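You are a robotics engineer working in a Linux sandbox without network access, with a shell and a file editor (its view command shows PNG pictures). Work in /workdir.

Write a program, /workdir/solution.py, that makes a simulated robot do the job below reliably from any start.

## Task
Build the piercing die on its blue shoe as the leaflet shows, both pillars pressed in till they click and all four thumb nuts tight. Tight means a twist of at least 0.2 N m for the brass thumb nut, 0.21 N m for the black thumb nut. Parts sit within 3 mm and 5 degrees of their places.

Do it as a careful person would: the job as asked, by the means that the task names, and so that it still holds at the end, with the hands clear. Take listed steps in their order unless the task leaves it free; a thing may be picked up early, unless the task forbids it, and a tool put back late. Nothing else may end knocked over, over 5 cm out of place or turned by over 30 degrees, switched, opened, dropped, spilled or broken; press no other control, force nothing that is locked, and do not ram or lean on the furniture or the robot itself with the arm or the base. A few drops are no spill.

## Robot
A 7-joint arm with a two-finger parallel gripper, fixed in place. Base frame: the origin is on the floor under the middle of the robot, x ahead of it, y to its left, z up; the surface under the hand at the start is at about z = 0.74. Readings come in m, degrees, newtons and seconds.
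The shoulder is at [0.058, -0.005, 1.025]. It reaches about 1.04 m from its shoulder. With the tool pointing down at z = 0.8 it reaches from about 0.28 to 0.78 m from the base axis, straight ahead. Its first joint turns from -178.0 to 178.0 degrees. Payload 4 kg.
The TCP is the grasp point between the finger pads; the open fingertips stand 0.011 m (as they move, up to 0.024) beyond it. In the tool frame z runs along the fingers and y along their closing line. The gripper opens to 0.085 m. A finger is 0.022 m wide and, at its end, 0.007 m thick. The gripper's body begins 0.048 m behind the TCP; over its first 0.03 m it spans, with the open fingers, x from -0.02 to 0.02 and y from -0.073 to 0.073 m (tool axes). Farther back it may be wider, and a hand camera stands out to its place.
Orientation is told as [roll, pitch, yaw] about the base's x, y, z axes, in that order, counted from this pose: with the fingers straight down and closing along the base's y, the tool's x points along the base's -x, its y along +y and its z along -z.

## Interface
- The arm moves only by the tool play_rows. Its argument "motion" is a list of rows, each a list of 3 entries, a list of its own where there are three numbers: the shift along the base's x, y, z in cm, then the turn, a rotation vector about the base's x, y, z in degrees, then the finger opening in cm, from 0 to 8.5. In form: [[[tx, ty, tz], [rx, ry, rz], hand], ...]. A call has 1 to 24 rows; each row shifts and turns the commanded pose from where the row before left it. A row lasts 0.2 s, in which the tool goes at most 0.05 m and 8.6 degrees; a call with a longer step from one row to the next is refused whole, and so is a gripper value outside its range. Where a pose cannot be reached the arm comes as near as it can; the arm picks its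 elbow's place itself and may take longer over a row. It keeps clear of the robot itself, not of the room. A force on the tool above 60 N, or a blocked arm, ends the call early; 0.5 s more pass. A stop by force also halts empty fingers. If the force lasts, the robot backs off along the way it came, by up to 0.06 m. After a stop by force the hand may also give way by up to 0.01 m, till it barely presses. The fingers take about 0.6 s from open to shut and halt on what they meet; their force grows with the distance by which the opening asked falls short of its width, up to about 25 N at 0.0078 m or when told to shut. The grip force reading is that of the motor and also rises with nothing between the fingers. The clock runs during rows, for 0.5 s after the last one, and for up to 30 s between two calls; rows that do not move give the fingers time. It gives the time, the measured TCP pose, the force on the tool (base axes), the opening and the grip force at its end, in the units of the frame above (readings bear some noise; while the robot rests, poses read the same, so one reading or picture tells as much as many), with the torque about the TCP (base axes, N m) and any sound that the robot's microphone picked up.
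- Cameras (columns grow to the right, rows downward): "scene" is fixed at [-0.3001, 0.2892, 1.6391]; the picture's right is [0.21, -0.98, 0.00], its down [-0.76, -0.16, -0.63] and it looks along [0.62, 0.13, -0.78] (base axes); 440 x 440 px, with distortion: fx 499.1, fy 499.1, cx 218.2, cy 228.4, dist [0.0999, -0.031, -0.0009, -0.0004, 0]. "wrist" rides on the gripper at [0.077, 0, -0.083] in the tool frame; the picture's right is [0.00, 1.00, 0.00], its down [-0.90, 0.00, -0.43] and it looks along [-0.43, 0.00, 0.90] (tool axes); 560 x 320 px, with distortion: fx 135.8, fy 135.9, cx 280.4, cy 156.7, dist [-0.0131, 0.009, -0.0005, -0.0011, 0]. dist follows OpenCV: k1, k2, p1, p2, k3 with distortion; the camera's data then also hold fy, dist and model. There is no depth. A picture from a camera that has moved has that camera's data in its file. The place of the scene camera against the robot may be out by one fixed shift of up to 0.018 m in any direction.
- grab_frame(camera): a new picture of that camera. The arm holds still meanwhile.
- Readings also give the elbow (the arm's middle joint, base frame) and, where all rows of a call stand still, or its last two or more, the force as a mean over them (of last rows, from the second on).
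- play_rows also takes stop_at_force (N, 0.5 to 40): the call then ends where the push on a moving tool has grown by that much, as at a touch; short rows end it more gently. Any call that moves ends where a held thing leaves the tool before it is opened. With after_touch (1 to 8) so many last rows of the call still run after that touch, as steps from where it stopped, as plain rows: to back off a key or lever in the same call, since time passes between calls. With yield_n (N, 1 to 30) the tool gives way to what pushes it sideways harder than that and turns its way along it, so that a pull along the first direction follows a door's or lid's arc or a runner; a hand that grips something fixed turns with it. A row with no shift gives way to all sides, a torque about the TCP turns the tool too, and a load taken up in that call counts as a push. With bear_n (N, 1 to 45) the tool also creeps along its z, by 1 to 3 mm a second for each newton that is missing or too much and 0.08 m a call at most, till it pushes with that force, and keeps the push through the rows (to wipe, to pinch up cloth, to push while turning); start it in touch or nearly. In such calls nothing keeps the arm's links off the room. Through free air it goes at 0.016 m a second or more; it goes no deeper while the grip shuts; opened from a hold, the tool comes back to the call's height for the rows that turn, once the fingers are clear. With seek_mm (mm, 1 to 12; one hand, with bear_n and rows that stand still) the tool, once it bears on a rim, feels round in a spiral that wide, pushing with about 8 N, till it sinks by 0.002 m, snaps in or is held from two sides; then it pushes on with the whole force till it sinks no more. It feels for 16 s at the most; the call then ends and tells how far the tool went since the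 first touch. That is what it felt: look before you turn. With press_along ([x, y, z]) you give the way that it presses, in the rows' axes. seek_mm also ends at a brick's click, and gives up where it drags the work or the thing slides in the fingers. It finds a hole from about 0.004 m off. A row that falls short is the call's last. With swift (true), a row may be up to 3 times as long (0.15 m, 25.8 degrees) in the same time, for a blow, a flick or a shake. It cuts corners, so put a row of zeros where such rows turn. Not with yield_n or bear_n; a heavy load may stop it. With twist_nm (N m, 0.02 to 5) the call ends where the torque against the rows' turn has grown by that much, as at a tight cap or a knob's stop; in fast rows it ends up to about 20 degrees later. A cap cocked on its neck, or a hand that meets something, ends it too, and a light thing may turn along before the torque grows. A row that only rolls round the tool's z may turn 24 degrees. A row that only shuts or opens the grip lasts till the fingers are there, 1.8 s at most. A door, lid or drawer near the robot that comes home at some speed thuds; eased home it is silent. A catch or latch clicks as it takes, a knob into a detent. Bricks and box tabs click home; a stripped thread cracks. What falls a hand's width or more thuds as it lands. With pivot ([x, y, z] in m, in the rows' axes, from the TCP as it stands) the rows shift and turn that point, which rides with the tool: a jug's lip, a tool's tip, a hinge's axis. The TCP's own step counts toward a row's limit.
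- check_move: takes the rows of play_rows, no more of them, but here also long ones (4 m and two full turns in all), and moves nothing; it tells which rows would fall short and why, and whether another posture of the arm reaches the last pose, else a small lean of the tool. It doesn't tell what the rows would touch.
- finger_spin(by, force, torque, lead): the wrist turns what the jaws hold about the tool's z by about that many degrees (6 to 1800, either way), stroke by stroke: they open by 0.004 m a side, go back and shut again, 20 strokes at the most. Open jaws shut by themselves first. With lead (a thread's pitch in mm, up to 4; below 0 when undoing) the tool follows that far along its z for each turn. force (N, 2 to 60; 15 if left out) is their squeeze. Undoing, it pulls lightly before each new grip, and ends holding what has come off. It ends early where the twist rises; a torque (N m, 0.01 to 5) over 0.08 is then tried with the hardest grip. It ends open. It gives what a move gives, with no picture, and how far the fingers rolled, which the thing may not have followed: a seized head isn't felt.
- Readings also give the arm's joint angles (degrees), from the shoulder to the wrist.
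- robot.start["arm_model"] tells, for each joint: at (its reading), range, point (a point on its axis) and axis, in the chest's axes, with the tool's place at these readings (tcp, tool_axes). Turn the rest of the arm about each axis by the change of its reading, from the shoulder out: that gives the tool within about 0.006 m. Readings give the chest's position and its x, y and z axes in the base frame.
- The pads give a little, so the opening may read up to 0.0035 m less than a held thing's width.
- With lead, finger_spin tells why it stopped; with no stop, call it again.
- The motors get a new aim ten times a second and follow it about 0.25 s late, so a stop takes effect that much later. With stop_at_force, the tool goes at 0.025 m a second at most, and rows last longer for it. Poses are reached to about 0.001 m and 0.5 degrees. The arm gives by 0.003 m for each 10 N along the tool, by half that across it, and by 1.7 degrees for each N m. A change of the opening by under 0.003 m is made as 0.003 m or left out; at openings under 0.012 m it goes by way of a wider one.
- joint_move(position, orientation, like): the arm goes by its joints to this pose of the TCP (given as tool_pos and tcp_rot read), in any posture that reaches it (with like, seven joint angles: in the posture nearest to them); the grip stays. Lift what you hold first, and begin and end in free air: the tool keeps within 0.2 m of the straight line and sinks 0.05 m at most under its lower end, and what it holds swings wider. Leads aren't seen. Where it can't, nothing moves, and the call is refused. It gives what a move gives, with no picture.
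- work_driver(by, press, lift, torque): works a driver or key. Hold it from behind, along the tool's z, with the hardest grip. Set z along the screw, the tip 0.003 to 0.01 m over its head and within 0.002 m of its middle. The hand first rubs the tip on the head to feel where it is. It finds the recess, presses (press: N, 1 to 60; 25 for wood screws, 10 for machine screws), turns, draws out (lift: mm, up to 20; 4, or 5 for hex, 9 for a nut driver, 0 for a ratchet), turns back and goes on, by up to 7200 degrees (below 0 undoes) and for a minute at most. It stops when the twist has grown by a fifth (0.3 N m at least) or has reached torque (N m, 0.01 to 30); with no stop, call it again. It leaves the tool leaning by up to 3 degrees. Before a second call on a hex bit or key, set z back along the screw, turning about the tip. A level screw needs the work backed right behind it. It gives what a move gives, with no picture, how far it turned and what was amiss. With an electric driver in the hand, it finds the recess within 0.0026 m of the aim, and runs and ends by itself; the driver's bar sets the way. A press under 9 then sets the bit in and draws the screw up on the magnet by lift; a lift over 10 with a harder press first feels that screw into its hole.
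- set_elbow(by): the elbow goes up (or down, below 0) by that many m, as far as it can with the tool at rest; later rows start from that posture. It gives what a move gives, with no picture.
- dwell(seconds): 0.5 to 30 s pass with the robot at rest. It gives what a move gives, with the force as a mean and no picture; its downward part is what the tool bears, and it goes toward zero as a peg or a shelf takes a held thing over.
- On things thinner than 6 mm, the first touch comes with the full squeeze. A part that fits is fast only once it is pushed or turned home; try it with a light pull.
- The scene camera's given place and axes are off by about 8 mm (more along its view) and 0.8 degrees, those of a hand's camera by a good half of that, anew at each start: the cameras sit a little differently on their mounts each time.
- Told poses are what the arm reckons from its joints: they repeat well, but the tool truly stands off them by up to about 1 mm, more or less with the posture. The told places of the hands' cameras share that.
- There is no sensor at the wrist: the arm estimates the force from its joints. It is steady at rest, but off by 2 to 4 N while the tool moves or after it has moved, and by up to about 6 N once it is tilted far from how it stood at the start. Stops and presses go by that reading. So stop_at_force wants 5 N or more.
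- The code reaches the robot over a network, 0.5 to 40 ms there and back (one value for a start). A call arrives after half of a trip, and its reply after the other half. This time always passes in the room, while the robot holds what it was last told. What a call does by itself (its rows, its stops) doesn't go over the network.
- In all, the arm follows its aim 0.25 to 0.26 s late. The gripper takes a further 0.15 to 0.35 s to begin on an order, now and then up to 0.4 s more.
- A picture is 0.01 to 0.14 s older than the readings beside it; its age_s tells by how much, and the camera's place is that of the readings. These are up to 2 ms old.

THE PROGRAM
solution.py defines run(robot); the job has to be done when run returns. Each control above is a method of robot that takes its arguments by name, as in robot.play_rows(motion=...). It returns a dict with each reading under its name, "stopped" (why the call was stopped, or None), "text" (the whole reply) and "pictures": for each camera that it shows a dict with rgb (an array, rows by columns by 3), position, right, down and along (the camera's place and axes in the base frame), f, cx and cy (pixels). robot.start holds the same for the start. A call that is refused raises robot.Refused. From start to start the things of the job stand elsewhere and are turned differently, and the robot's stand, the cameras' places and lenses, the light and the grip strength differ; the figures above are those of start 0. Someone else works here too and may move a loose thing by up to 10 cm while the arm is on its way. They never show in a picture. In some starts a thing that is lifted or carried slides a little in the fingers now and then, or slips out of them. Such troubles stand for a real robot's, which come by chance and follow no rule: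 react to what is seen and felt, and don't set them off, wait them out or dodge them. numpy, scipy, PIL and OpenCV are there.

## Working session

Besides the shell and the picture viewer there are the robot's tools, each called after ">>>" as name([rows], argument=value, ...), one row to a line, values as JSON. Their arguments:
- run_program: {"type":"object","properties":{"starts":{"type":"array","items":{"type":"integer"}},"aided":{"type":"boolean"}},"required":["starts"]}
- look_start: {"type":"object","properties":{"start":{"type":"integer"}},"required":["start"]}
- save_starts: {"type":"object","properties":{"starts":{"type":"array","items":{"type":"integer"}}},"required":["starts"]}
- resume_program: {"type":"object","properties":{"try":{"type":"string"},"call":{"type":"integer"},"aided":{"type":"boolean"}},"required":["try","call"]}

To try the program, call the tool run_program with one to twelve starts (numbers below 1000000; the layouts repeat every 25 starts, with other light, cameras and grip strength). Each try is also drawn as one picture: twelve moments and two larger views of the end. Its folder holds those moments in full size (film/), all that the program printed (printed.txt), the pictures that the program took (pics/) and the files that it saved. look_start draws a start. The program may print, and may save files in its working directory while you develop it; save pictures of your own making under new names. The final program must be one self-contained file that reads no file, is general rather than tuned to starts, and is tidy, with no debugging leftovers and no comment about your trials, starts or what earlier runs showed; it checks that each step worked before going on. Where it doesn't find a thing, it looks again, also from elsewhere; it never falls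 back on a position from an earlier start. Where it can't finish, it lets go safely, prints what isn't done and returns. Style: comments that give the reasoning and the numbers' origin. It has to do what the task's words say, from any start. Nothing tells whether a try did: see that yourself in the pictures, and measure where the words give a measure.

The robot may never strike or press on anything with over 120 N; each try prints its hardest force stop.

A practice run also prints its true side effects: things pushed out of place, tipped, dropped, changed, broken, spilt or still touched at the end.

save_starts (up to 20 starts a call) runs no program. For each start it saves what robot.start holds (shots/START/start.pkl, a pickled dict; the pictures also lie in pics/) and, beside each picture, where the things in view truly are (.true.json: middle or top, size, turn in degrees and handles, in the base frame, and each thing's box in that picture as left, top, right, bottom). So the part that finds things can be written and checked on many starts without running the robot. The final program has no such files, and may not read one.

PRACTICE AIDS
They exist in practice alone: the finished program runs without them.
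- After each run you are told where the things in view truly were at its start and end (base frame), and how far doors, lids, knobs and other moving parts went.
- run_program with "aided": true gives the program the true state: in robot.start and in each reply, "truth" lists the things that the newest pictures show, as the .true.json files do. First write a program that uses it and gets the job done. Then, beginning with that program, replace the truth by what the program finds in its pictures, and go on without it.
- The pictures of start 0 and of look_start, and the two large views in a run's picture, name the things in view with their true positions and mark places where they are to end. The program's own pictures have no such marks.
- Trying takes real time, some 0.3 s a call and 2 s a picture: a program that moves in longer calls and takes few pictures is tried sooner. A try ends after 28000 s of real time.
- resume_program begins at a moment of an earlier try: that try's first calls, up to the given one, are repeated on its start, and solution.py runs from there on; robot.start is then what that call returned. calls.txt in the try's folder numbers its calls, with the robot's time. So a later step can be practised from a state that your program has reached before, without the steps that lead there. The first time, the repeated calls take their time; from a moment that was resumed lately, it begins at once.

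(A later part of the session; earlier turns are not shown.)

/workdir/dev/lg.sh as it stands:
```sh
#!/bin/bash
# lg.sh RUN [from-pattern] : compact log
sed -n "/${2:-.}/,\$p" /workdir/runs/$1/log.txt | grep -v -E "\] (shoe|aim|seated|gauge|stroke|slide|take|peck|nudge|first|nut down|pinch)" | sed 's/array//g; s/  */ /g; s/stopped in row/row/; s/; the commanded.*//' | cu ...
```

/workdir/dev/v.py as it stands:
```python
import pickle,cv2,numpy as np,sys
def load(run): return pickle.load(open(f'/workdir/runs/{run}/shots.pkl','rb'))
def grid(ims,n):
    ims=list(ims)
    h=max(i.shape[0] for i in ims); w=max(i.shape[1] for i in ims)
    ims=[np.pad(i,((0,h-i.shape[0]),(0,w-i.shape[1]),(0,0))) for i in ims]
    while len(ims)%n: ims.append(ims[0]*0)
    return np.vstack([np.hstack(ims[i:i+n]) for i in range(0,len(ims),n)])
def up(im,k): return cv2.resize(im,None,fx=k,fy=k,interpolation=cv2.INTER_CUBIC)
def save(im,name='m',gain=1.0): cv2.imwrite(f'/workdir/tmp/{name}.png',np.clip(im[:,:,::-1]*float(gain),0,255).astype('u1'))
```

```bash
cd /workdir; for s in 65 70 71; do echo == $s; grep -n -E "TROUBLE|INJ|inject|DROP|plan |aside|rake|==" runs/034_start$s/log.txt | tail -22 | cut -c1-170; done
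```

```text
== 65
217:897 [511|106] TROUBLE injected
219:961 [540|117] plan piercing punch 0.2 0.8 lean 10 10 wrist 28 -72
231:1016 [574|121] == 15 piercing punch 26.0
232:1016 [574|121] TROUBLE the fingers have no room to take it
233:1054 [595|129] TROUBLE the fingers have no room to take it
234:1091 [615|137] TROUBLE the fingers have no room to take it
235:1128 [635|145] TROUBLE the fingers have no room to take it
236:1166 [655|153] TROUBLE the fingers have no room to take it
237:1203 [675|161] TROUBLE the fingers have no room to take it
238:1241 [695|169] TROUBLE the fingers have no room to take it
239:1279 [715|177] TROUBLE the fingers have no room to take it
240:1316 [735|185] TROUBLE the fingers have no room to take it
241:1354 [755|193] TROUBLE the fingers have no room to take it
243:1367 [763|193] == 16 shank plate 0.0
244:1367 [763|193] plan shank plate 0.0 0.1 lean 0 0 wrist -68 84
258:1416 [789|197] == 17 black thumb nut -50.0
259:1416 [789|197] plan black thumb nut 0.0 0.4 lean 0 0 wrist 1 124
263:1430 [795|198] TROUBLE the fingers did not close on it squarely
265:1485 [823|209] plan black thumb nut 0.0 0.4 lean 0 0 wrist -27 124
277:1531 [846|213] == 18 black thumb nut 50.0
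278:1531 [846|213] aside black thumb nut 0.4 1.0 lean 18 60 wrist 24 -55 tilt 0
284:1582 [870|218] plan black thumb nut 0.0 0.4 lean 0 0 wrist -6 134
== 70
221:971 [555|117] == 14 piercing punch 0.0
222:971 [555|117] plan piercing punch 0.0 0.1 lean 0 0 wrist -3 57
226:991 [565|119] INJECT 17 25 [-15.   5. 214.]
227:992 [566|119] TROUBLE injected
229:1046 [593|130] plan piercing punch 0.9 1.9 lean 47 40 wrist -109 -33
241:1104 [626|134] == 15 piercing punch 26.0
242:1104 [626|134] TROUBLE the fingers have no room to take it
243:1143 [647|142] TROUBLE the fingers have no room to take it
244:1181 [667|150] TROUBLE the fingers have no room to take it
245:1220 [687|158] TROUBLE the fingers have no room to take it
246:1258 [707|166] TROUBLE the fingers have no room to take it
247:1296 [727|174] TROUBLE the fingers have no room to take it
248:1334 [747|182] TROUBLE the fingers have no room to take it
249:1373 [767|190] TROUBLE the fingers have no room to take it
250:1412 [787|198] TROUBLE the fingers have no room to take it
251:1451 [807|206] TROUBLE the fingers have no room to take it
253:1464 [815|206] == 16 shank plate 0.0
254:1464 [815|206] plan shank plate 0.0 0.1 lean 0 0 wrist -65 87
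268:1516 [842|210] == 17 black thumb nut -50.0
269:1516 [842|210] plan black thumb nut 0.0 0.4 lean 0 0 wrist -3 126
281:1558 [865|214] == 18 black thumb nut 50.0
282:1558 [865|214] plan black thumb nut 0.0 0.4 lean 0 0 wrist 7 138
== 71
280:1433 [786|196] TROUBLE the fingers have no room to take it
281:1472 [806|204] TROUBLE the fingers have no room to take it
282:1510 [826|212] TROUBLE the fingers have no room to take it
283:1548 [846|220] TROUBLE the fingers have no room to take it
284:1586 [866|228] TROUBLE the fingers have no room to take it
285:1625 [886|236] TROUBLE the fingers have no room to take it
286:1663 [906|244] TROUBLE the fingers have no room to take it
287:1701 [926|252] TROUBLE the fingers have no room to take it
289:1714 [934|252] == 16 shank plate 0.0
290:1714 [934|252] plan shank plate 0.0 0.1 lean 0 0 wrist -59 88
296:1730 [943|254] INJECT 4 30 [ 150. -203.  159.]
297:1731 [944|254] TROUBLE injected
302:1798 [978|268] plan shank plate 0.2 0.1 lean 0 0 wrist 123 88
316:1852 [1005|272] == 17 black thumb nut -50.0
317:1852 [1005|272] plan black thumb nut 0.0 0.4 lean 0 0 wrist 7 128
323:1873 [1014|274] INJECT 12 34 [236. -96. 189.]
324:1874 [1015|274] TROUBLE injected
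329:1942 [1049|288] plan black thumb nut 1.0 0.4 lean 54 0 wrist 92 128
341:1999 [1073|292] == 18 black thumb nut 50.0
342:1999 [1073|292] aside black thumb nut 1.1 6.5 lean 58 30 wrist -102 -70 tilt 90
348:2050 [1095|297] aside black thumb nut 1.0 1.8 lean 48 11 wrist -118 0 tilt 29
354:2100 [1117|302] plan black thumb nut 0.0 0.4 lean 0 0 wrist 4 139
```

```bash
cd /workdir; cat dev/t35.py dev/t43.py; sed -n 1,200p dev/lib.py | head -90; for s in 65 70 71; do echo == $s; grep -E "INJECT|study" runs/034_start$s/log.txt | tail -4 | cut -c1-170; done
```

```text
"""worlds at the first 'no room' of each failing step"""
from lib import *
import re
def cases(run='031'):
    out=[]
    for f in sorted(glob.glob(f'/workdir/runs/{run}_start*/log.txt')):
        r=f.split('/')[3]; T=open(f).read()
        for s in re.split(r'\n(?=\d+ \[\d+\|\d+\] == )',T)[1:]:
            m=re.findall(r'\[\d+\|(\d+)\] TROUBLE the fingers have no room',s)
            if len(m)>1: out.append((r,int(m[0]),re.match(r'.*== \d+ ([a-z ]+) ',s)[1]))
    return out
if __name__=='__main__':
  for r,n,name in cases():
    w=world_at(r,n)
    for t in w.loose:
        if t.shape.name==name:
            q=w.shoe.pose.inv()@t.pose
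            near=sorted((round(1000*o.distance(t.pose(t.shape.skin)).min()),o.shape.name) for o in w.standing() if o is not t)[:2]
            print(r,n,name,(q(t.shape.middle)*1000).round(),round(q.tilt),round(heading(q.axis) if t.shape.round else q.yaw),near)
from t35 import *
for r,n,name in cases():
    w=world_at(r,n)
    for t in w.loose:
        if t.shape.name!=name: continue
        st=[s for s in STEPS if s[0] is t.shape][0]; seat=Seat(st[0],st[1][min([b.shape for b in w.built].count(st[0]),len(st[1])-1)],st[2],st[3]); out=[]; t0=time.time()
        w.loose=[o for o in w.loose if o is not t]+[t]
        for k in range(6):
            if plan_carry(t,w,at_seat(seat,w),seat.entry+.015): out.append('SEAT'); break
            p=plan_carry(t,w,set_aside(t,w),.04)
            if p: new=p[1].tool@p[1].hold.inv(); out.append(f'aside{new.tilt:.0f}{"e"*bool(span(t.shape,p[0].hold)!=t.shape.width)}'); t.pose=new; continue
            p=plan_rake(t,w)
            if not p: out.append('NONE'); break
            out.append(f'rake{(p[1]@w.shoe.pose.R*1000).round()[:2]}'); t.pose=p[2].pose
        print(r[-2:],name,*out,round(time.time()-t0),'s')
import glob,pickle,time,json,sys,os
sys.path.insert(0,'/workdir/dev')
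for _f in sorted(glob.glob('/workdir/dev/src/[a-r]_*.py')): exec(compile(open(_f).read(),_f,'exec'))
from v import grid,up,save,load
def oldview(s,mount=np.zeros(9)):
    r=s['read']; T=Pose(r['tool_pos'],Rotation.from_euler('xyz',r['tcp_rot'],degrees=True).as_matrix()@TOOL_DOWN)
    return View(s,T,r['width'],mount)
def draw(view,things,k=3,others=(),crop=None,mask=True,gain=1.3):
    im=np.clip(up(view.rgb,k)*gain,0,255).astype('u1').copy()
    if mask:
        for c in cv2.findContours(cv2.resize(view.free,None,fx=k,fy=k,interpolation=cv2.INTER_NEAREST),cv2.RETR_LIST,cv2.CHAIN_APPROX_SIMPLE)[0]: cv2.polylines(im,[c],True,(255,0,255),1)
    for t in things:
        P,T,vis=t.shape.outline(t.pose.inv()(view.camera.p)[None]); W=t.pose(P[0,vis[0]])
        for o in others:
            if o is not t: W=W[~o.hides(view.camera.p,W+unit(view.camera.p-W)*MM)]
        for u in view.project(W):
            if abs(u).max()<2000: cv2.circle(im,tuple(np.round(((u+.5)*k-.5)*16).astype(int)),14,(0,255,0),-1,cv2.LINE_AA,4)
    if crop is not None:
        c=np.round((view.project(crop[0])+.5)*k).astype(int); h=crop[1]*k
        im=np.pad(im,((h,h),(h,h),(0,0))); c=np.clip(c,0,[im.shape[1]-2*h,im.shape[0]-2*h]); im=im[c[1]:c[1]+2*h,c[0]:c[0]+2*h]
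    return im
def truth(s):
    out=[]
    for k in (s%25,s%25+25):
        for c in('scene','wrist'):
            f=f'/workdir/shots/{k}/pics/000_{c}.true.json'
            if os.path.exists(f):
                for t in json.load(open(f))['things']:
                    if not any(t['name']==o['name'] and np.linalg.norm(np.subtract(t['centre'],o['centre']))<0.006 for o in out): out.append(t)
    return out
def true_shoe(s):
    pin=[t for t in truth(s) if t['name']=='stop pin'][0]
    return (level(pin['centre'],pin['yaw'])@Pose([0.2,-0.08,0])).at_height(0.774)

def survey_of(run):
    S=load(run); c=pickle.load(open(f'/workdir/runs/{run}/cal2.pkl','rb'))
    return [oldview(s,c['mount']) for s in S],Thing(SHOE,Pose(c['p'],c['R'])),S
RUNS=['014_start0']+[f'015_start{i}' for i in (1,2,3,4,30,6,7)]+['014_start8']+[f'015_start{i}' for i in (9,10,11,12)]
def start_of(r): return int(r.split('start')[1])
DEBUG=False
SH={s.name:s for s in [SHOE,BOARD,RACK,LEAFLET]+[x[0] for x in STEPS]}
def _th(d): return d and Thing(SH[d[0]],Pose(d[1],d[2]))
def pic(run,n,mount=None):
    d=pickle.load(open(f'/workdir/runs/{run}/v/{n}.pkl','rb')); v=oldview(d,d['mount'] if mount is None else mount); v.d=d
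    if d['wood'] is not None: v.colours(d['wood'])
    v.load=_th(d['load']); v.held=v.load and Thing(v.load.shape,v.tool@v.load.pose)
    return v
def world_at(run,n):
    W=pic(run,n).d['world']; f=[_th(x) for x in W['fixed']]; w=World(f[0]); w.board,w.rack,w.leaflet=f[1:]
    w.built=[_th(x) for x in W['built']]; w.loose=[_th(x) for x in W['loose']]
    if w.rack: w.map_ground()
    return w
== 65
896 [510|106] INJECT 15 24 [-34.   7. 215.]
961 [540|117] study piercing punch -> ('piercing punch', (0.58), array([ -6.6, 159.7, -28.1]), (87.9), 140)
1485 [823|209] study black thumb nut -> ('black thumb nut', (0.59), array([265.1,  16. , -15. ]), (0.0), 44)
1582 [870|218] study black thumb nut -> ('black thumb nut', (0.6), array([219.8, -51.1, -15. ]), (0.0), -23)
== 70
846 [488|102] INJECT 13 20 [-26.  -0. 215.]
912 [519|113] study piercing punch -> ('piercing punch', (0.53), array([-41.9, -94.9, -16.3]), (88.0), 98)
991 [565|119] INJECT 17 25 [-15.   5. 214.]
1046 [593|130] study piercing punch -> ('piercing punch', (0.5), array([28.9, 10.1, 84.2]), (87.1), 193)
== 71
1873 [1014|274] INJECT 12 34 [236. -96. 189.]
1942 [1049|288] study black thumb nut -> ('black thumb nut', (0.47), array([ 225.8, -137.2,  -15.2]), (177.2), 148)
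2050 [1095|297] study black thumb nut -> ('black thumb nut', (0.41), array([ 215. , -129.9,   -8.6]), (88.3), 155)
2100 [1117|302] study black thumb nut -> ('black thumb nut', (0.54), array([ 222.4, -127.4,  -15. ]), (0.0), -39)
```

```bash
cd /workdir/dev; sed -i "s/def cases(run='031'):/def cases(run=os.environ.get('RUN','034')):/" t35.py; python3 t35.py; echo; ./lg.sh 034_start62 '== 12' 60 150
```

```text
034_start65 121 piercing punch [ -7. 160. -28.] 88 140 [(5, 'leaflet'), (82, 'shoe')]
034_start70 134 piercing punch [-42. -95. -16.] 88 98 [(6, 'shoe'), (41, 'die block')]
034_start71 180 piercing punch [-151.  -37.  -17.] 83 118 [(3, 'rack'), (12, 'shoe')]
034_start73 277 piercing punch [-22.  28.  24.] 48 0 [(0, 'shoe'), (4, 'die block')]

1323 [674|167] == 12 punch holder 0.0
1323 [674|167] plan punch holder 0.0 0.1 lean 0 0 wrist 64 84
1330 [677|168] again punch holder 0.58 [0. 2. 0.]
1337 [680|168] grip 0.046 [-0. -0.5 -0. ]
1343 [683|169] INJECT 12 17 [ 0. 0. 157.]
1344 [684|169] TROUBLE injected
1462 [734|191] study punch holder -> ('punch holder', (0.47), ([ 1.4, -95.6, 9.3]), (55.1), 93)
1462 [734|191] rake punch holder [ 1. -96. 9.] [ 8. -29. 0.]
1488 [740|191] raked [3. 8.1 0.6] [ 4. 6. 21.]
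1504 [748|194] study punch holder -> ('punch holder', (0.48), ([ 5.4, -120.6, 9.7]), (55.5), 95)
1527 [754|197] rake punch holder [ 5. -121. 10.] [ 8. -29. 0.]
1544 [760|197] raked [ 3.4 8.2 -0.2] [ 6. 8. 22.]
1560 [768|200] study punch holder -> ('punch holder', (0.48), ([ 12. , -147. , 9.6]), (55.3), 95)
1575 [774|203] rake punch holder [ 12. -147. 10.] [-8. 29. 0.]
1593 [780|203] raked [ 3. -3. -1.2] [ 4. -10. 24.]
1608 [788|206] study punch holder -> ('punch holder', (0.49), ([ 9.8, -157.6, 0.9]), (89.8), -85)
1633 [794|209] rake punch holder [ 10. -158. 1.] [-8. 29. 0.]
1651 [800|209] raked [-0.4 -1.2 0. ] [-3. -9. 25.]
1666 [808|212] study punch holder -> ('punch holder', (0.55), ([ 4. , -133.3, 0.8]), (89.0), -86)
1682 [814|215] rake punch holder [ 4. -133. 1.] [ 8. -29. 0.]
1700 [820|215] raked [3.9 8.5 1.4] [ 4. 5. 23.]
1715 [828|218] study punch holder -> ('punch holder', (0.49), ([ 7.4, -144.1, 0.7]), (90.1), -85)
1738 [834|221] rake punch holder [ 7. -144. 1.] [ 8. -29. 0.]
1756 [840|221] raked [-1.9 5.2 2.2] [-6. -1. 31.]
1771 [848|224] study punch holder -> ('punch holder', (0.56), ([ 13.9, -154.1, -6.4]), (125.0), -86)
1794 [854|227] rake punch holder [ 14. -154. -6.] [-8. 29. 0.]
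1812 [860|227] raked [ 3.2 -2.6 -1. ] [ 4. -10. 24.]
1827 [868|230] study punch holder -> ('punch holder', (0.51), ([ 8.8, -142.6, 0.9]), (89.9), -86)
1851 [874|233] rake punch holder [ 9. -143. 1.] [ 8. -29. 0.]
1869 [880|233] raked [-4. 3.5 1.8] [-8. -1. 31.]
1884 [888|236] study punch holder -> ('punch holder', (0.46), ([ 14.9, -131.3, 9.7]), (55.1), 94)
1906 [894|239] rake punch holder [ 15. -131. 10.] [-8. 29. 0.]
1925 [900|239] raked [ 3.2 -2.8 -1. ] [ 3. -8. 23.]
1940 [908|242] study punch holder -> ('punch holder', (0.49), ([ 13.5, -142.3, 0.8]), (89.8), -86)
1940 [908|242] FAILED punch holder punch holder: injected
1940 [908|242] Stopped: punch holder: injected. Not fitted: punch holder, piercing punch, piercing punch, piercing punch, shank plate, black thumb nut
1958 [912|242] END
```

```bash
cd /workdir/dev; cat src/d_shapes.py | sed -n 95,215p
```

```text
            u, v = np.abs(points[..., 0] - x) - hx, np.abs(points[..., 1] - y) - hy
            side = np.hypot(np.maximum(u, 0), np.maximum(v, 0)) + np.minimum(np.maximum(u, v), 0) - radius
            end = np.maximum(low - points[..., 2], points[..., 2] - high)
            nearest = np.minimum(nearest, np.hypot(np.maximum(side, 0), np.maximum(end, 0))
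                                 + np.minimum(np.maximum(side, end), 0))
        return nearest

    def blocks(self, eye, points, grow=-0.15 * MM):
        """Whether the shape is in the way from the eye to each point (own axes). It is shrunk a
        little so that it does not hide its own edges."""
        ray = points - eye
        ray = np.where(np.abs(ray) < 1e-9, 1e-9, ray)
        hit = np.zeros(ray.shape[:-1], bool)
        for x, y, hx, hy, radius, low, high in self.solids:
            half = np.array([hx + radius, hy + radius, (high - low) / 2]) + grow
            start = eye - [x, y, (low + high) / 2]
            a, b = (-half - start) / ray, (half - start) / ray
            enter, leave = np.minimum(a, b).max(-1), np.maximum(a, b).min(-1)
            if radius:
                squared = np.sum(ray[..., :2] ** 2, -1)
                closest = -np.sum(start[..., :2] * ray[..., :2], -1) / squared
                chord = closest ** 2 - (np.sum(start[..., :2] ** 2, -1) - half[0] ** 2) / squared
                chord = np.where(chord > 0, np.sqrt(np.abs(chord)), -1.0)
                enter, leave = np.maximum(enter, closest - chord), np.minimum(leave, closest + chord)
            hit |= np.maximum(enter, 0) < np.minimum(leave, 1)
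        return hit

    def outline(self, eyes):
        """Edge points and their directions as seen from each of the eyes (own axes, shape (n, 3)):
        the fixed edges and the flanks of the rods. Also tells which of them are in sight."""
        points = [np.broadcast_to(self.points, (len(eyes),) + self.points.shape)]
        for x, y, _, _, radius, low, high in self.solids[self.solids[:, 4] > 0]:
            towards = eyes[:, :2] - [x, y]
            spread = np.arccos(np.minimum(radius / np.linalg.norm(towards, axis=1), 1))
            heights = line_points(low * UP, high * UP, self.spacing)[0]
            for side in (1, -1):
                a = np.arctan2(towards[:, 1], towards[:, 0]) + side * spread
                points.append(np.c_[x + radius * np.cos(a), y + radius * np.sin(a), 0 * a][:, None] + heights)
        points = np.concatenate(points, 1)
        tangents = np.vstack([self.tangents, np.tile(UP, (points.shape[1] - len(self.tangents), 1))])
        return points, tangents, ~self.blocks(eyes[:, None], points)


class Part(Shape):
    """A part of the die; its frame is on the face that it will sit on. The fingers take its first
    solid, `depth` mm down from the top."""

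    def __init__(self, name, colour, solids, rims=(), spacing=3.0, depth=8.0):
        super().__init__(name, colour, solids, rims, spacing)
        _, _, _, half_width, radius, self.foot, self.top = self.solids[0]
        self.width, self.depth = 2 * (half_width + radius), depth * MM
        self.reversible = len(solids) == 1 and self.round
        self.centre = self.middle if self.round else UP * self.top / 2  # a plate's studs don't count
        self.long = self.round and self.size[2] > 0.05
        self.stands = self.low[2] == 0  # those with a shaft need a hole to stand in


class Thing:
    def __init__(self, shape, pose):
        self.shape, self.pose = shape, pose

    @property
    def middle(self):
        return self.pose(self.shape.middle)

    def distance(self, points):
        return self.shape.distance((points - self.pose.p) @ self.pose.R)

    def hides(self, eye, points, grow=0.0):
        own = self.pose.inv()
        return self.shape.blocks(own(eye), own(points), grow)


# The shoe's frame is on its top face: x along it, y towards the stop pin, away from the stripe.
SHOE = Shape("shoe", "blue", [box(250, 110, -22, 0), box(229, 6.4, 0, 1, y=-48.4),
                              rod(3.9, 0, 39, -50), rod(3.9, 0, 39, 50)],
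             bores(9.1, 0, row(-100, 100)) + bores(2.6, 0, [(0, 32)]), spacing=6)
STRIPE = Shape("stripe", "brass", SHOE.solids[1:2], spacing=50)
BOARD = Shape("board", None, [box(800, 370, -12, 0)], spacing=15)
# The table ends 12 mm in front of the board. What shows beyond it, in the board's frame:
FLOOR = Shape("floor", "grey", [box(100, 300, -13, -12, x, -346) for x in range(-700, 701, 100)], spacing=500)
TABLE = Shape("table", None, [box(3000, 3000, -50, 0)], spacing=500)
# The leaflet's frame is on its foot line, with z up along its face, which leans back by 30 degrees.
LEAFLET = Shape("leaflet", None, [box(460, 150, 0, 320, y=75)], spacing=100)

PIN = Part("stop pin", "steel", [rod(7, 0, 21), rod(6, 21, 22), rod(2.5, -16, 0)], depth=18)
BLOCK = Part("die block", "grey", [box(128, 44, 0, 16)],
             bores(3.7, 16, row(-50, 50)) + bores(7.7, 16, row(-26, 0, 26)), spacing=5, depth=14)
BUTTON = Part("die button", "brass", [rod(7.8, 0, 16)], bores(3.2, 16, row(0)) + bores(3.2, 0, row(0)))
STRIPPER = Part("stripper plate", "grey", [box(128, 36, 0, 13)],
                bores(3.7, 13, row(-50, 50)) + bores(3.2, 13, row(-26, 0, 26)), spacing=5, depth=11)
BRASS_NUT = Part("brass thumb nut", "brass", [rod(12.8, 5, 14), rod(8, 0, 5)],
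                 bores(3.5, 14, row(0)) + bores(3.5, 0, row(0)), depth=12)
PILLAR = Part("guide pillar", "steel", [rod(9.2, 5, 105), rod(15, 0, 5), rod(9, -18, 0)], spacing=4, depth=40)
SPRING = Part("die spring", "red", [rod(15.5, 0, 55)], bores(10.2, 55, row(0)) + bores(10.2, 0, row(0)),
              spacing=4, depth=20)
HOLDER = Part("punch holder", "blue", [box(240, 46, 0, 18), rod(3.9, 18, 46, -50), rod(3.9, 18, 46, 50)],
              bores(9.4, 18, row(-100, 100)) + bores(2.7, 18, row(-26, 0, 26)), spacing=6, depth=16)
PUNCH = Part("piercing punch", "steel", [rod(6.5, 0, 10), rod(2.5, -56, 0)], depth=9)
SHANK = Part("shank plate", "grey", [box(128, 36, 0, 20), rod(12, 20, 55)],
             bores(3.7, 20, row(-50, 50)), spacing=5, depth=17)
BLACK_NUT = Part("black thumb nut", "black", [rod(14.8, 5, 14), rod(9, 0, 5)],
                 bores(3.5, 14, row(0)) + bores(3.5, 0, row(0)), depth=12)

TIGHT = {BRASS_NUT: 0.2, BLACK_NUT: 0.21}  # N m, from the task

# The rack's holes, and how high a part's frame stands over the rack when it is in its hole (mm).
RACK_PLACES = [(PIN, (72.5, 32.5, 0)), (PILLAR, (7.5, 32.5, 0)), (PILLAR, (-62.5, 32.5, 0)),
               (PUNCH, (52.5, -37.5, 26)), (PUNCH, (-7.5, -37.5, 26)), (PUNCH, (-67.5, -37.5, 26))]

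RACK = Shape("rack", "rack", [box(195, 125, -30, 0)],
             [rod(part.solids[-1, 4] / MM, 0, 0, x, y) for part, (x, y, _) in RACK_PLACES], spacing=6)

# The leaflet's steps: the part, its places on the shoe, the height of its seat, and how far over
# the seat it begins to go into its hole or onto its studs (all in mm).
STEPS = [(PIN, [(0, 32)], 0, 16), (BLOCK, row(0), 0, 39), (BUTTON, row(-26, 0, 26), 0, 16),
         (STRIPPER, row(0), 16, 23), (BRASS_NUT, row(-50, 50), 29, 10), (PILLAR, row(-100, 100), 0, 18),
         (SPRING, row(-100, 100), 5, 100), (HOLDER, row(0), 60, 45), (PUNCH, row(-26, 0, 26), 78, 56),
         (SHANK, row(0), 78, 28), (BLACK_NUT, row(-50, 50), 98, 8)]
```

```bash
cd /workdir; python3 dev/build.py dev; grep -c INJECT solution.py; cat dev/build.py | head -60; df -h . | tail -1; du -sh runs
```

```text
2337 lines
1
"""python3 build.py [dev [N [RUN K]]] : writes /workdir/solution.py; dev keeps the DEBUG lines and logs; N = stop after N parts; RUN K = for resume_program at the start of part K of RUN"""
import glob,sys,re,pickle,os
src='\n\n'.join(open(f).read().rstrip('\n')+'\n' for f in sorted(glob.glob('/workdir/dev/src/[a-r]_*.py')))
if len(sys.argv)>1:
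    res=f'/workdir/runs/{sys.argv[3]}/w/{sys.argv[4]}.pkl' if len(sys.argv)>3 else None
    if res: print('call',pickle.load(open(res,'rb'))['call'])
    src+='\n\nDROP=%s\nSEED=%s\nSKIPNUT=%s'%(os.environ.get('DROP','None'),os.environ.get('SEED',0),os.environ.get('SKIPNUT',0))
    src+='\n\nSTOP_AFTER=%s\nRESUME=%r\n'%(sys.argv[2] if len(sys.argv)>2 else 99,res)+open('/workdir/dev/epilogue.py').read()
else:
    src=''.join(l for l in src.splitlines(True) if 'if DEBUG' not in l)
    assert 'DEBUG' not in src
open('/workdir/solution.py','w').write(src)
compile(src,'solution.py','exec'); print(len(src.splitlines()),'lines')
/dev/vda        252G   12G   70G  15% /
10G	runs
```

>>> run_program(starts=[74,75,76,77,78,79,80,81,82,83,84,85])

```text
start 74: the program ran to its end; ended at 1565 s after 816 calls; force stops 0; side effects: none; picture: runs/035_start74/film.png
truly, at the start (base frame, m): die spring middle [0.822, 0.235, 0.779], turned 116.0 degrees; die spring middle [0.627, 0.372, 0.779], turned -156.0 degrees; die block middle [0.185, 0.602, 0.76], turned 138.0 degrees; stripper plate middle [0.147, 0.467, 0.758], turned 75.0 degrees; punch holder middle [0.378, 0.265, 0.775], turned -45.0 degrees; shank plate middle [0.561, 0.029, 0.779], turned -78.0 degrees; stop pin middle [0.407, 0.576, 0.785], turned -45.0 degrees; die button middle [0.546, 0.448, 0.76], turned 134.0 degrees; piercing punch middle [0.258, 0.626, 0.785], turned -45.0 degrees; die button middle [0.414, 0.343, 0.76], turned -159.0 degrees; piercing punch middle [0.301, 0.583, 0.785], turned -45.0 degrees; die button middle [0.78, 0.142, 0.76], turned 66.0 degrees; piercing punch middle [0.343, 0.541, 0.785], turned -45.0 degrees; guide pillar middle [0.311, 0.672, 0.825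], turned -45.0 degrees; guide pillar middle [0.361, 0.622, 0.825], turned -45.0 degrees; brass thumb nut middle [0.674, 0.349, 0.759], turned 72.0 degrees
truly, at the end (base frame, m): die spring middle [0.562, 0.308, 0.807], turned 154.0 degrees; die spring middle [0.42, 0.449, 0.807], turned -140.0 degrees; die block middle [0.492, 0.378, 0.782], turned -45.0 degrees; stripper plate middle [0.491, 0.379, 0.796], turned -45.0 degrees; punch holder middle [0.491, 0.379, 0.857], turned -45.0 degrees; shank plate middle [0.491, 0.378, 0.88], turned -45.0 degrees; guide pillar middle [0.562, 0.308, 0.818], turned -91.0 degrees; guide pillar middle [0.42, 0.449, 0.818], turned -58.0 degrees; black thumb nut middle [0.456, 0.414, 0.879], turned 26.0 degrees; black thumb nut middle [0.526, 0.343, 0.879], turned -19.0 degrees; die parts board middle [0.456, 0.343, 0.761], turned -45.0 degrees; die shoe middle [0.491, 0.378, 0.781], turned -45.0 degrees
19 built

start 75: the program ran to its end; ended at 1604 s after 834 calls; force stops 0; side effects: none; picture: runs/035_start75/film.png
truly, at the start (base frame, m): die spring middle [0.554, 0.414, 0.779], turned 138.0 degrees; die spring middle [0.662, 0.174, 0.779], turned 73.0 degrees; die block middle [0.09, 0.631, 0.76], turned -66.0 degrees; stripper plate middle [0.073, 0.524, 0.758], turned -54.0 degrees; punch holder middle [0.252, 0.308, 0.775], turned -55.0 degrees; shank plate middle [0.48, 0.197, 0.779], turned 15.0 degrees; stop pin middle [0.301, 0.612, 0.785], turned -45.0 degrees; die button middle [0.561, 0.298, 0.76], turned -165.0 degrees; piercing punch middle [0.152, 0.661, 0.785], turned -45.0 degrees; die button middle [0.304, 0.352, 0.76], turned -65.0 degrees; piercing punch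 middle [0.194, 0.619, 0.785], turned -45.0 degrees; die button middle [0.699, 0.276, 0.76], turned 59.0 degrees; piercing punch middle [0.237, 0.576, 0.785], turned -45.0 degrees; guide pillar middle [0.205, 0.707, 0.825], turned -45.0 degrees; guide pillar middle [0.255, 0.658, 0.825], turned -45.0 degrees; brass thumb nut middle [0.556, 0.062, 0.759], turned 163.0 degrees
truly, at the end (base frame, m): die spring middle [0.457, 0.344, 0.807], turned 141.0 degrees; die spring middle [0.315, 0.485, 0.807], turned 119.0 degrees; die block middle [0.386, 0.414, 0.782], turned -45.0 degrees; stripper plate middle [0.386, 0.414, 0.796], turned -45.0 degrees; punch holder middle [0.386, 0.413, 0.857], turned -45.0 degrees; shank plate middle [0.386, 0.413, 0.88], turned 134.0 degrees; guide pillar middle [0.315, 0.484, 0.818], turned -61.0 degrees; guide pillar middle [0.456, 0.343, 0.818], turned -76.0 degrees; black thumb nut middle [0.421, 0.378, 0.879], turned -133.0 degrees; black thumb nut middle [0.351, 0.449, 0.879], turned 44.0 degrees; die shoe middle [0.386, 0.414, 0.781], turned -45.0 degrees; die parts board middle [0.35, 0.378, 0.761], turned -45.0 degrees
19 built

start 76: the program ran to its end; ended at 1454 s after 762 calls; force stops 0; side effects: none; picture: runs/035_start76/film.png
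truly, at the start (base frame, m): die spring middle [0.426, 0.242, 0.779], turned -126.0 degrees; die spring middle [0.67, 0.293, 0.779], turned -33.0 degrees; die block middle [0.134, 0.525, 0.76], turned -77.0 degrees; stripper plate middle [0.045, 0.461, 0.758], turned -64.0 degrees; punch holder middle [0.274, 0.274, 0.775], turned 121.0 degrees; shank plate middle [0.441, 0.1, 0.779], turned 121.0 degrees; stop pin middle [0.301, 0.612, 0.785], turned -45.0 degrees; die button middle [0.54, 0.409, 0.76], turned -73.0 degrees; piercing punch middle [0.152, 0.661, 0.785], turned -45.0 degrees; die button middle [0.712, 0.209, 0.76], turned -10.0 degrees; piercing punch middle [0.194, 0.619, 0.785], turned -45.0 degrees; die button middle [0.571, 0.186, 0.76], turned 168.0 degrees; piercing punch middle [0.237, 0.576, 0.785], turned -45.0 degrees; guide pillar middle [0.205, 0.707, 0.825], turned -45.0 degrees; guide pillar middle [0.255, 0.658, 0.825], turned -45.0 degrees; brass thumb nut middle [0.529, 0.048, 0.759], turned 93.0 degrees
truly, at the end (base frame, m): die spring middle [0.314, 0.485, 0.807], turned -96.0 degrees; die spring middle [0.456, 0.342, 0.807], turned -19.0 degrees; die block middle [0.385, 0.414, 0.782], turned -45.0 degrees; stripper plate middle [0.386, 0.414, 0.796], turned -45.0 degrees; punch holder middle [0.385, 0.413, 0.857], turned 135.0 degrees; shank plate middle [0.386, 0.413, 0.88], turned -45.0 degrees; guide pillar middle [0.315, 0.484, 0.818], turned -66.0 degrees; guide pillar middle [0.456, 0.343, 0.818], turned -80.0 degrees; black thumb nut middle [0.421, 0.378, 0.879], turned -64.0 degrees; black thumb nut middle [0.35, 0.449, 0.879], turned -26.0 degrees; die shoe middle [0.385, 0.413, 0.781], turned -45.0 degrees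; die parts board middle [0.35, 0.378, 0.761], turned -45.0 degrees
19 built

start 77: the program ran to its end; ended at 1560 s after 816 calls; force stops 0; side effects: none; picture: runs/035_start77/film.png
truly, at the start (base frame, m): die spring middle [0.583, 0.143, 0.779], turned 48.0 degrees; die spring middle [0.813, 0.314, 0.755], turned -50.0 degrees; die block middle [0.165, 0.491, 0.76], turned 4.0 degrees; stripper plate middle [0.203, 0.669, 0.755], turned 67.0 degrees; punch holder middle [0.411, 0.315, 0.775], turned 134.0 degrees; shank plate middle [0.569, 0.067, 0.779], turned -45.0 degrees; stop pin middle [0.407, 0.576, 0.785], turned -45.0 degrees; die button middle [0.347, 0.25, 0.76], turned -167.0 degrees; piercing punch middle [0.258, 0.626, 0.785], turned -45.0 degrees; die button middle [0.467, 0.116, 0.76], turned -127.0 degrees; piercing punch middle [0.301, 0.583, 0.785], turned -45.0 degrees; die button middle [0.678, 0.344, 0.76], turned 1.0 degrees; piercing punch middle [0.343, 0.541, 0.785], turned -45.0 degrees; guide pillar middle [0.311, 0.672, 0.825], turned -45.0 degrees; guide pillar middle [0.361, 0.622, 0.825], turned -45.0 degrees; brass thumb nut middle [0.658, 0.389, 0.759], turned 153.0 degrees
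truly, at the end (base frame, m): die spring middle [0.421, 0.45, 0.807], turned 81.0 degrees; die spring middle [0.562, 0.307, 0.807], turned -99.0 degrees; die block middle [0.492, 0.379, 0.782], turned -45.0 degrees; stripper plate middle [0.491, 0.378, 0.796], turned -45.0 degrees; punch holder middle [0.491, 0.379, 0.857], turned 135.0 degrees; shank plate middle [0.491, 0.379, 0.88], turned -45.0 degrees; guide pillar middle [0.562, 0.308, 0.818], turned -91.0 degrees; guide pillar middle [0.421, 0.449, 0.818], turned -60.0 degrees; black thumb nut middle [0.456, 0.414, 0.879], turned 169.0 degrees; black thumb nut middle [0.526, 0.343, 0.879], turned 55.0 degrees; die parts board middle [0.456, 0.343, 0.761], turned -45.0 degrees; die shoe middle [0.491, 0.379, 0.781], turned -45.0 degrees
19 built

start 78: the program ran to its end; ended at 1397 s after 756 calls; force stops 0; side effects: none; picture: runs/035_start78/film.png
truly, at the start (base frame, m): die spring middle [0.501, -0.261, 0.779], turned -38.0 degrees; die spring middle [0.609, -0.225, 0.779], turned 43.0 degrees; die block middle [0.347, 0.221, 0.76], turned -164.0 degrees; stripper plate middle [0.329, 0.131, 0.758], turned -4.0 degrees; punch holder middle [0.355, -0.08, 0.775], turned -90.0 degrees; shank plate middle [0.35, -0.355, 0.779], turned -90.0 degrees; stop pin middle [0.595, 0.12, 0.785], turned -90.0 degrees; die button middle [0.611, -0.087, 0.76], turned 102.0 degrees; piercing punch middle [0.525, 0.26, 0.785], turned -90.0 degrees; die button middle [0.648, -0.163, 0.76], turned 127.0 degrees; piercing punch middle [0.525, 0.2, 0.785], turned -90.0 degrees; die button middle [0.352, -0.227, 0.76], turned -72.0 degrees; piercing punch middle [0.525, 0.14, 0.785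], turned -90.0 degrees; guide pillar middle [0.595, 0.255, 0.825], turned -90.0 degrees; guide pillar middle [0.595, 0.185, 0.825], turned -90.0 degrees; brass thumb nut middle [0.305, -0.243, 0.759], turned 9.0 degrees
truly, at the end (base frame, m): die spring middle [0.515, -0.181, 0.807], turned -9.0 degrees; die spring middle [0.516, 0.02, 0.807], turned 58.0 degrees; die block middle [0.515, -0.08, 0.782], turned 90.0 degrees; stripper plate middle [0.515, -0.08, 0.796], turned -90.0 degrees; punch holder middle [0.515, -0.08, 0.857], turned -90.0 degrees; shank plate middle [0.515, -0.08, 0.88], turned -90.0 degrees; guide pillar middle [0.515, 0.02, 0.818], turned -121.0 degrees; guide pillar middle [0.515, -0.18, 0.818], turned -120.0 degrees; brass thumb nut middle [0.515, -0.03, 0.81], turned -166.0 degrees; brass thumb nut middle [0.515, -0.13, 0.81], turned -118.0 degrees; black thumb nut middle [0.515, -0.13, 0.879], turned -72.0 degrees; black thumb nut middle [0.515, -0.03, 0.879], turned 13.0 degrees; die shoe middle [0.515, -0.08, 0.781], turned -90.0 degrees; die parts board middle [0.465, -0.08, 0.761], turned -90.0 degrees; piercing die leaflet middle [0.782, -0.102, 0.873], turned -92.0 degrees
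19 built

start 79: the program ran to its end; ended at 1870 s after 987 calls; force stops 0; side effects: none; picture: runs/035_start79/film.png
truly, at the start (base frame, m): die spring middle [0.628, -0.123, 0.779], turned 90.0 degrees; die spring middle [0.627, -0.247, 0.779], turned 17.0 degrees; die block middle [0.369, 0.084, 0.76], turned 84.0 degrees; stripper plate middle [0.33, 0.221, 0.758], turned -160.0 degrees; punch holder middle [0.385, -0.2, 0.775], turned 75.0 degrees; shank plate middle [0.35, -0.405, 0.779], turned -90.0 degrees; stop pin middle [0.595, 0.07, 0.785], turned -90.0 degrees; die button middle [0.512, -0.282, 0.76], turned -13.0 degrees; piercing punch middle [0.525, 0.21, 0.785], turned -90.0 degrees; die button middle [0.545, -0.401, 0.76], turned -45.0 degrees; piercing punch middle [0.525, 0.15, 0.785], turned -90.0 degrees; die button middle [0.458, -0.366, 0.76], turned -127.0 degrees; piercing punch middle [0.525, 0.09, 0.785], turned -90.0 degrees; guide pillar middle [0.595, 0.205, 0.825], turned -90.0 degrees; guide pillar middle [0.595, 0.135, 0.825], turned -90.0 degrees; brass thumb nut middle [0.281, -0.421, 0.759], turned -69.0 degrees
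truly, at the end (base frame, m): die spring middle [0.514, -0.229, 0.807], turned 42.0 degrees; die spring middle [0.515, -0.029, 0.807], turned 63.0 degrees; die block middle [0.515, -0.129, 0.782], turned 90.0 degrees; stripper plate middle [0.515, -0.129, 0.796], turned 90.0 degrees; punch holder middle [0.515, -0.129, 0.857], turned 90.0 degrees; shank plate middle [0.515, -0.128, 0.88], turned -90.0 degrees; guide pillar middle [0.515, -0.229, 0.818], turned -134.0 degrees; guide pillar middle [0.515, -0.029, 0.818], turned -105.0 degrees; black thumb nut middle [0.515, -0.079, 0.879], turned -145.0 degrees; black thumb nut middle [0.515, -0.179, 0.879], turned 42.0 degrees; die parts board middle [0.465, -0.129, 0.761], turned -90.0 degrees; die shoe middle [0.515, -0.129, 0.781], turned -90.0 degrees
19 built

start 80: the program ran to its end; ended at 1877 s after 1015 calls; force stops 0; side effects: none; picture: runs/035_start80/film.png
truly, at the start (base frame, m): die spring middle [0.571, -0.398, 0.779], turned -76.0 degrees; die spring middle [0.367, -0.294, 0.779], turned -71.0 degrees; die block middle [0.408, 0.087, 0.76], turned -2.0 degrees; stripper plate middle [0.369, 0.2, 0.758], turned -91.0 degrees; punch holder middle [0.348, -0.14, 0.775], turned 87.0 degrees; shank plate middle [0.35, -0.405, 0.779], turned -90.0 degrees; stop pin middle [0.595, 0.07, 0.785], turned -90.0 degrees; die button middle [0.464, -0.372, 0.76], turned -126.0 degrees; piercing punch middle [0.525, 0.21, 0.785], turned -90.0 degrees; die button middle [0.586, -0.446, 0.76], turned 126.0 degrees; piercing punch middle [0.525, 0.15, 0.785], turned -90.0 degrees; die button middle [0.667, -0.372, 0.748], turned 87.0 degrees; piercing punch middle [0.525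, 0.09, 0.785], turned -90.0 degrees; guide pillar middle [0.595, 0.205, 0.825], turned -90.0 degrees; guide pillar middle [0.595, 0.135, 0.825], turned -90.0 degrees; brass thumb nut middle [0.629, -0.31, 0.759], turned -112.0 degrees
truly, at the end (base frame, m): die spring middle [0.514, -0.231, 0.807], turned -76.0 degrees; die spring middle [0.514, -0.03, 0.807], turned -26.0 degrees; die block middle [0.515, -0.13, 0.782], turned -90.0 degrees; stripper plate middle [0.515, -0.13, 0.796], turned 90.0 degrees; punch holder middle [0.515, -0.13, 0.857], turned 90.0 degrees; shank plate middle [0.515, -0.131, 0.88], turned -90.0 degrees; guide pillar middle [0.515, -0.23, 0.818], turned -135.0 degrees; guide pillar middle [0.515, -0.03, 0.818], turned -105.0 degrees; brass thumb nut middle [0.515, -0.08, 0.81], turned 42.0 degrees; brass thumb nut middle [0.515, -0.18, 0.81], turned -129.0 degrees; black thumb nut middle [0.515, -0.08, 0.879], turned 151.0 degrees; black thumb nut middle [0.515, -0.18, 0.879], turned 117.0 degrees; die parts board middle [0.465, -0.13, 0.761], turned -90.0 degrees; die shoe middle [0.515, -0.13, 0.781], turned -90.0 degrees
19 built

start 81: the program ran to its end; ended at 1500 s after 791 calls; force stops 0; side effects: none; picture: runs/035_start81/film.png
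truly, at the start (base frame, m): die spring middle [0.464, -0.49, 0.779], turned -124.0 degrees; die spring middle [0.688, -0.408, 0.755], turned 89.0 degrees; die block middle [0.463, 0.085, 0.76], turned 79.0 degrees; stripper plate middle [0.521, 0.268, 0.758], turned -165.0 degrees; punch holder middle [0.355, -0.083, 0.775], turned -76.0 degrees; shank plate middle [0.291, -0.403, 0.779], turned -85.0 degrees; stop pin middle [0.595, 0.07, 0.785], turned -90.0 degrees; die button middle [0.518, -0.381, 0.76], turned -143.0 degrees; piercing punch middle [0.525, 0.21, 0.785], turned -90.0 degrees; die button middle [0.613, -0.193, 0.76], turned -41.0 degrees; piercing punch middle [0.525, 0.15, 0.785], turned -90.0 degrees; die button middle [0.365, -0.447, 0.76], turned 37.0 degrees; piercing punch middle [0.525, 0.09, 0.785], turned -90.0 degrees; guide pillar middle [0.595, 0.205, 0.825], turned -90.0 degrees; guide pillar middle [0.595, 0.135, 0.825], turned -90.0 degrees; brass thumb nut middle [0.301, -0.236, 0.759], turned 9.0 degrees
truly, at the end (base frame, m): die spring middle [0.516, -0.03, 0.807], turned -77.0 degrees; die spring middle [0.516, -0.229, 0.807], turned 48.0 degrees; die block middle [0.515, -0.129, 0.782], turned 90.0 degrees; stripper plate middle [0.516, -0.13, 0.796], turned 90.0 degrees; punch holder middle [0.515, -0.13, 0.857], turned -90.0 degrees; shank plate middle [0.516, -0.13, 0.88], turned -90.0 degrees; guide pillar middle [0.515, -0.23, 0.818], turned -134.0 degrees; guide pillar middle [0.515, -0.03, 0.818], turned -105.0 degrees; brass thumb nut middle [0.515, -0.08, 0.81], turned 179.0 degrees; brass thumb nut middle [0.515, -0.18, 0.81], turned 108.0 degrees; black thumb nut middle [0.516, -0.08, 0.879], turned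 21.0 degrees; black thumb nut middle [0.515, -0.18, 0.879], turned 149.0 degrees; die parts board middle [0.465, -0.13, 0.761], turned -90.0 degrees; die shoe middle [0.515, -0.13, 0.781], turned -90.0 degrees
19 built

start 82: the program ran to its end; ended at 1537 s after 824 calls; force stops 0; side effects: none; picture: runs/035_start82/film.png
truly, at the start (base frame, m): die spring middle [0.768, 0.288, 0.779], turned 156.0 degrees; die spring middle [0.585, 0.418, 0.779], turned -97.0 degrees; die block middle [0.059, 0.601, 0.76], turned 74.0 degrees; stripper plate middle [0.117, 0.444, 0.758], turned -63.0 degrees; punch holder middle [0.308, 0.336, 0.775], turned -45.0 degrees; shank plate middle [0.523, 0.099, 0.779], turned 138.0 degrees; stop pin middle [0.336, 0.647, 0.785], turned -45.0 degrees; die button middle [0.272, 0.464, 0.76], turned -19.0 degrees; piercing punch middle [0.187, 0.696, 0.785], turned -45.0 degrees; die button middle [0.438, 0.315, 0.76], turned 167.0 degrees; piercing punch middle [0.23, 0.654, 0.785], turned -45.0 degrees; die button middle [0.524, 0.265, 0.76], turned 32.0 degrees; piercing punch middle [0.272, 0.612, 0.785], turned -45.0 degrees; guide pillar middle [0.24, 0.742, 0.825], turned -45.0 degrees; guide pillar middle [0.29, 0.693, 0.825], turned -45.0 degrees; brass thumb nut middle [0.45, 0.204, 0.759], turned 156.0 degrees
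truly, at the end (base frame, m): die spring middle [0.491, 0.378, 0.807], turned 173.0 degrees; die spring middle [0.35, 0.52, 0.807], turned -83.0 degrees; die block middle [0.42, 0.449, 0.782], turned 135.0 degrees; stripper plate middle [0.42, 0.449, 0.796], turned -45.0 degrees; punch holder middle [0.42, 0.449, 0.857], turned -45.0 degrees; shank plate middle [0.42, 0.449, 0.88], turned -46.0 degrees; guide pillar middle [0.491, 0.378, 0.818], turned -76.0 degrees; guide pillar middle [0.35, 0.52, 0.818], turned -60.0 degrees; brass thumb nut middle [0.385, 0.484, 0.81], turned -31.0 degrees; black thumb nut middle [0.385, 0.485, 0.879], turned -106.0 degrees; black thumb nut middle [0.455, 0.413, 0.879], turned 97.0 degrees; die parts board middle [0.385, 0.413, 0.761], turned -45.0 degrees; die shoe middle [0.42, 0.449, 0.781], turned -45.0 degrees
19 built

start 83: the program ran to its end; ended at 1802 s after 901 calls; force stops 0; side effects: none; picture: runs/035_start83/film.png
truly, at the start (base frame, m): die spring middle [0.559, -0.28, 0.779], turned 19.0 degrees; die spring middle [0.641, -0.232, 0.779], turned -3.0 degrees; die block middle [0.347, 0.25, 0.76], turned 175.0 degrees; stripper plate middle [0.44, 0.367, 0.758], turned 5.0 degrees; punch holder middle [0.332, 0.061, 0.775], turned 94.0 degrees; shank plate middle [0.384, -0.317, 0.779], turned 100.0 degrees; stop pin middle [0.595, 0.17, 0.785], turned -90.0 degrees; die button middle [0.664, -0.332, 0.748], turned 90.0 degrees; piercing punch middle [0.525, 0.31, 0.785], turned -90.0 degrees; die button middle [0.528, -0.224, 0.76], turned -175.0 degrees; piercing punch middle [0.525, 0.25, 0.785], turned -90.0 degrees; die button middle [0.413, -0.079, 0.76], turned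 -90.0 degrees; piercing punch middle [0.525, 0.19, 0.785], turned -90.0 degrees; guide pillar middle [0.595, 0.305, 0.825], turned -90.0 degrees; guide pillar middle [0.595, 0.235, 0.825], turned -90.0 degrees; brass thumb nut middle [0.459, 0.127, 0.759], turned 129.0 degrees
truly, at the end (base frame, m): die spring middle [0.516, 0.071, 0.807], turned 63.0 degrees; die spring middle [0.517, -0.13, 0.807], turned 6.0 degrees; die block middle [0.516, -0.029, 0.782], turned 90.0 degrees; stripper plate middle [0.516, -0.03, 0.796], turned -90.0 degrees; punch holder middle [0.516, -0.03, 0.857], turned -90.0 degrees; shank plate middle [0.516, -0.03, 0.88], turned 90.0 degrees; guide pillar middle [0.516, 0.07, 0.818], turned -106.0 degrees; guide pillar middle [0.516, -0.13, 0.818], turned -135.0 degrees; brass thumb nut middle [0.516, -0.08, 0.81], turned 7.0 degrees; black thumb nut middle [0.516, 0.02, 0.879], turned 151.0 degrees; black thumb nut middle [0.515, -0.08, 0.879], turned -170.0 degrees; die shoe middle [0.516, -0.03, 0.781], turned -90.0 degrees; die parts board middle [0.465, -0.03, 0.761], turned -90.0 degrees
19 built

start 84: the program did not end by itself; ended at 69 s after 34 calls; force stops 0; side effects: none; picture: runs/035_start84/film.png
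truly, at the start (base frame, m): die spring middle [0.565, -0.477, 0.779], turned -22.0 degrees; die spring middle [0.64, -0.141, 0.779], turned -76.0 degrees; die block middle [0.431, 0.072, 0.76], turned 17.0 degrees; stripper plate middle [0.324, 0.184, 0.758], turned -146.0 degrees; punch holder middle [0.355, -0.13, 0.775], turned -90.0 degrees; shank plate middle [0.397, -0.412, 0.779], turned -26.0 degrees; stop pin middle [0.595, 0.07, 0.785], turned -90.0 degrees; die button middle [0.495, -0.437, 0.76], turned 106.0 degrees; piercing punch middle [0.525, 0.21, 0.785], turned -90.0 degrees; die button middle [0.402, -0.331, 0.76], turned -165.0 degrees; piercing punch middle [0.525, 0.15, 0.785], turned -90.0 degrees; die button middle [0.398, -0.497, 0.76], turned -27.0 degrees; piercing punch middle [0.525, 0.09, 0.785], turned -90.0 degrees; guide pillar middle [0.595, 0.205, 0.825], turned -90.0 degrees; guide pillar middle [0.595, 0.135, 0.825], turned -90.0 degrees; brass thumb nut middle [0.497, -0.478, 0.759], turned 110.0 degrees
truly, at the end (base frame, m): die spring middle [0.565, -0.477, 0.779], turned -22.0 degrees; die spring middle [0.64, -0.141, 0.779], turned -76.0 degrees; die block middle [0.431, 0.072, 0.76], turned 17.0 degrees; stripper plate middle [0.324, 0.184, 0.758], turned -146.0 degrees; punch holder middle [0.355, -0.13, 0.775], turned -90.0 degrees; shank plate middle [0.397, -0.412, 0.779], turned -26.0 degrees; stop pin middle [0.595, 0.07, 0.785], turned -90.0 degrees; die button middle [0.495, -0.437, 0.76], turned 106.0 degrees; piercing punch middle [0.525, 0.21, 0.785], turned -90.0 degrees; die button middle [0.402, -0.331, 0.76], turned -165.0 degrees; piercing punch middle [0.525, 0.15, 0.785], turned -90.0 degrees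; die button middle [0.398, -0.497, 0.76], turned -27.0 degrees; piercing punch middle [0.525, 0.09, 0.785], turned -90.0 degrees; guide pillar middle [0.595, 0.205, 0.825], turned -90.0 degrees; guide pillar middle [0.595, 0.135, 0.825], turned -90.0 degrees; brass thumb nut middle [0.497, -0.478, 0.759], turned 110.0 degrees

start 85: the program ran to its end; ended at 1512 s after 811 calls; force stops 0; side effects: none; picture: runs/035_start85/film.png
truly, at the start (base frame, m): die spring middle [0.369, -0.242, 0.779], turned 110.0 degrees; die spring middle [0.537, -0.179, 0.779], turned 116.0 degrees; die block middle [0.423, 0.288, 0.76], turned 96.0 degrees; stripper plate middle [0.342, 0.448, 0.758], turned -7.0 degrees; punch holder middle [0.355, 0.07, 0.775], turned -90.0 degrees; shank plate middle [0.329, -0.14, 0.779], turned 85.0 degrees; stop pin middle [0.595, 0.27, 0.785], turned -90.0 degrees; die button middle [0.468, -0.105, 0.76], turned 103.0 degrees; piercing punch middle [0.525, 0.41, 0.785], turned -90.0 degrees; die button middle [0.624, 0.135, 0.76], turned 28.0 degrees; piercing punch middle [0.525, 0.35, 0.785], turned -90.0 degrees; die button middle [0.496, -0.302, 0.76], turned -45.0 degrees; piercing punch middle [0.525, 0.29, 0.785], turned -90.0 degrees; guide pillar middle [0.595, 0.405, 0.825], turned -90.0 degrees; guide pillar middle [0.595, 0.335, 0.825], turned -90.0 degrees; brass thumb nut middle [0.589, -0.104, 0.759], turned -153.0 degrees
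truly, at the end (base frame, m): die spring middle [0.516, -0.029, 0.807], turned 143.0 degrees; die spring middle [0.516, 0.171, 0.807], turned 146.0 degrees; die block middle [0.515, 0.07, 0.782], turned 90.0 degrees; stripper plate middle [0.515, 0.07, 0.796], turned 90.0 degrees; punch holder middle [0.515, 0.071, 0.857], turned -90.0 degrees; shank plate middle [0.515, 0.071, 0.88], turned -90.0 degrees; guide pillar middle [0.515, -0.03, 0.818], turned -121.0 degrees; guide pillar middle [0.515, 0.17, 0.818], turned -106.0 degrees; brass thumb nut middle [0.515, 0.12, 0.81], turned 8.0 degrees; brass thumb nut middle [0.515, 0.02, 0.81], turned 102.0 degrees; black thumb nut middle [0.515, 0.021, 0.879], turned -26.0 degrees; black thumb nut middle [0.516, 0.121, 0.879], turned -75.0 degrees; die shoe middle [0.515, 0.07, 0.781], turned -90.0 degrees; die parts board middle [0.465, 0.07, 0.761], turned -90.0 degrees
19 built
```

```bash
cd /workdir; ls runs/035_start84; cat runs/035_start84/printed.txt | tail -20; tail -5 runs/035_start84/log.txt; tail -4 runs/035_start84/calls.txt | cut -c1-200; dmesg 2>/dev/null | tail -5; free -m
```

```text
calls.txt
film
film.png
pics
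printed.txt
solution.py
v
31 65.8 s play_rows
32 65.9 s grab_frame
33 69.0 s play_rows
34 69.0 s grab_frame
               total        used        free      shared  buff/cache   available
Mem:            3984         376        2811          13        1048        3608
Swap:              0           0           0tail: cannot open 'runs/035_start84/log.txt' for reading: No such file or directory
```

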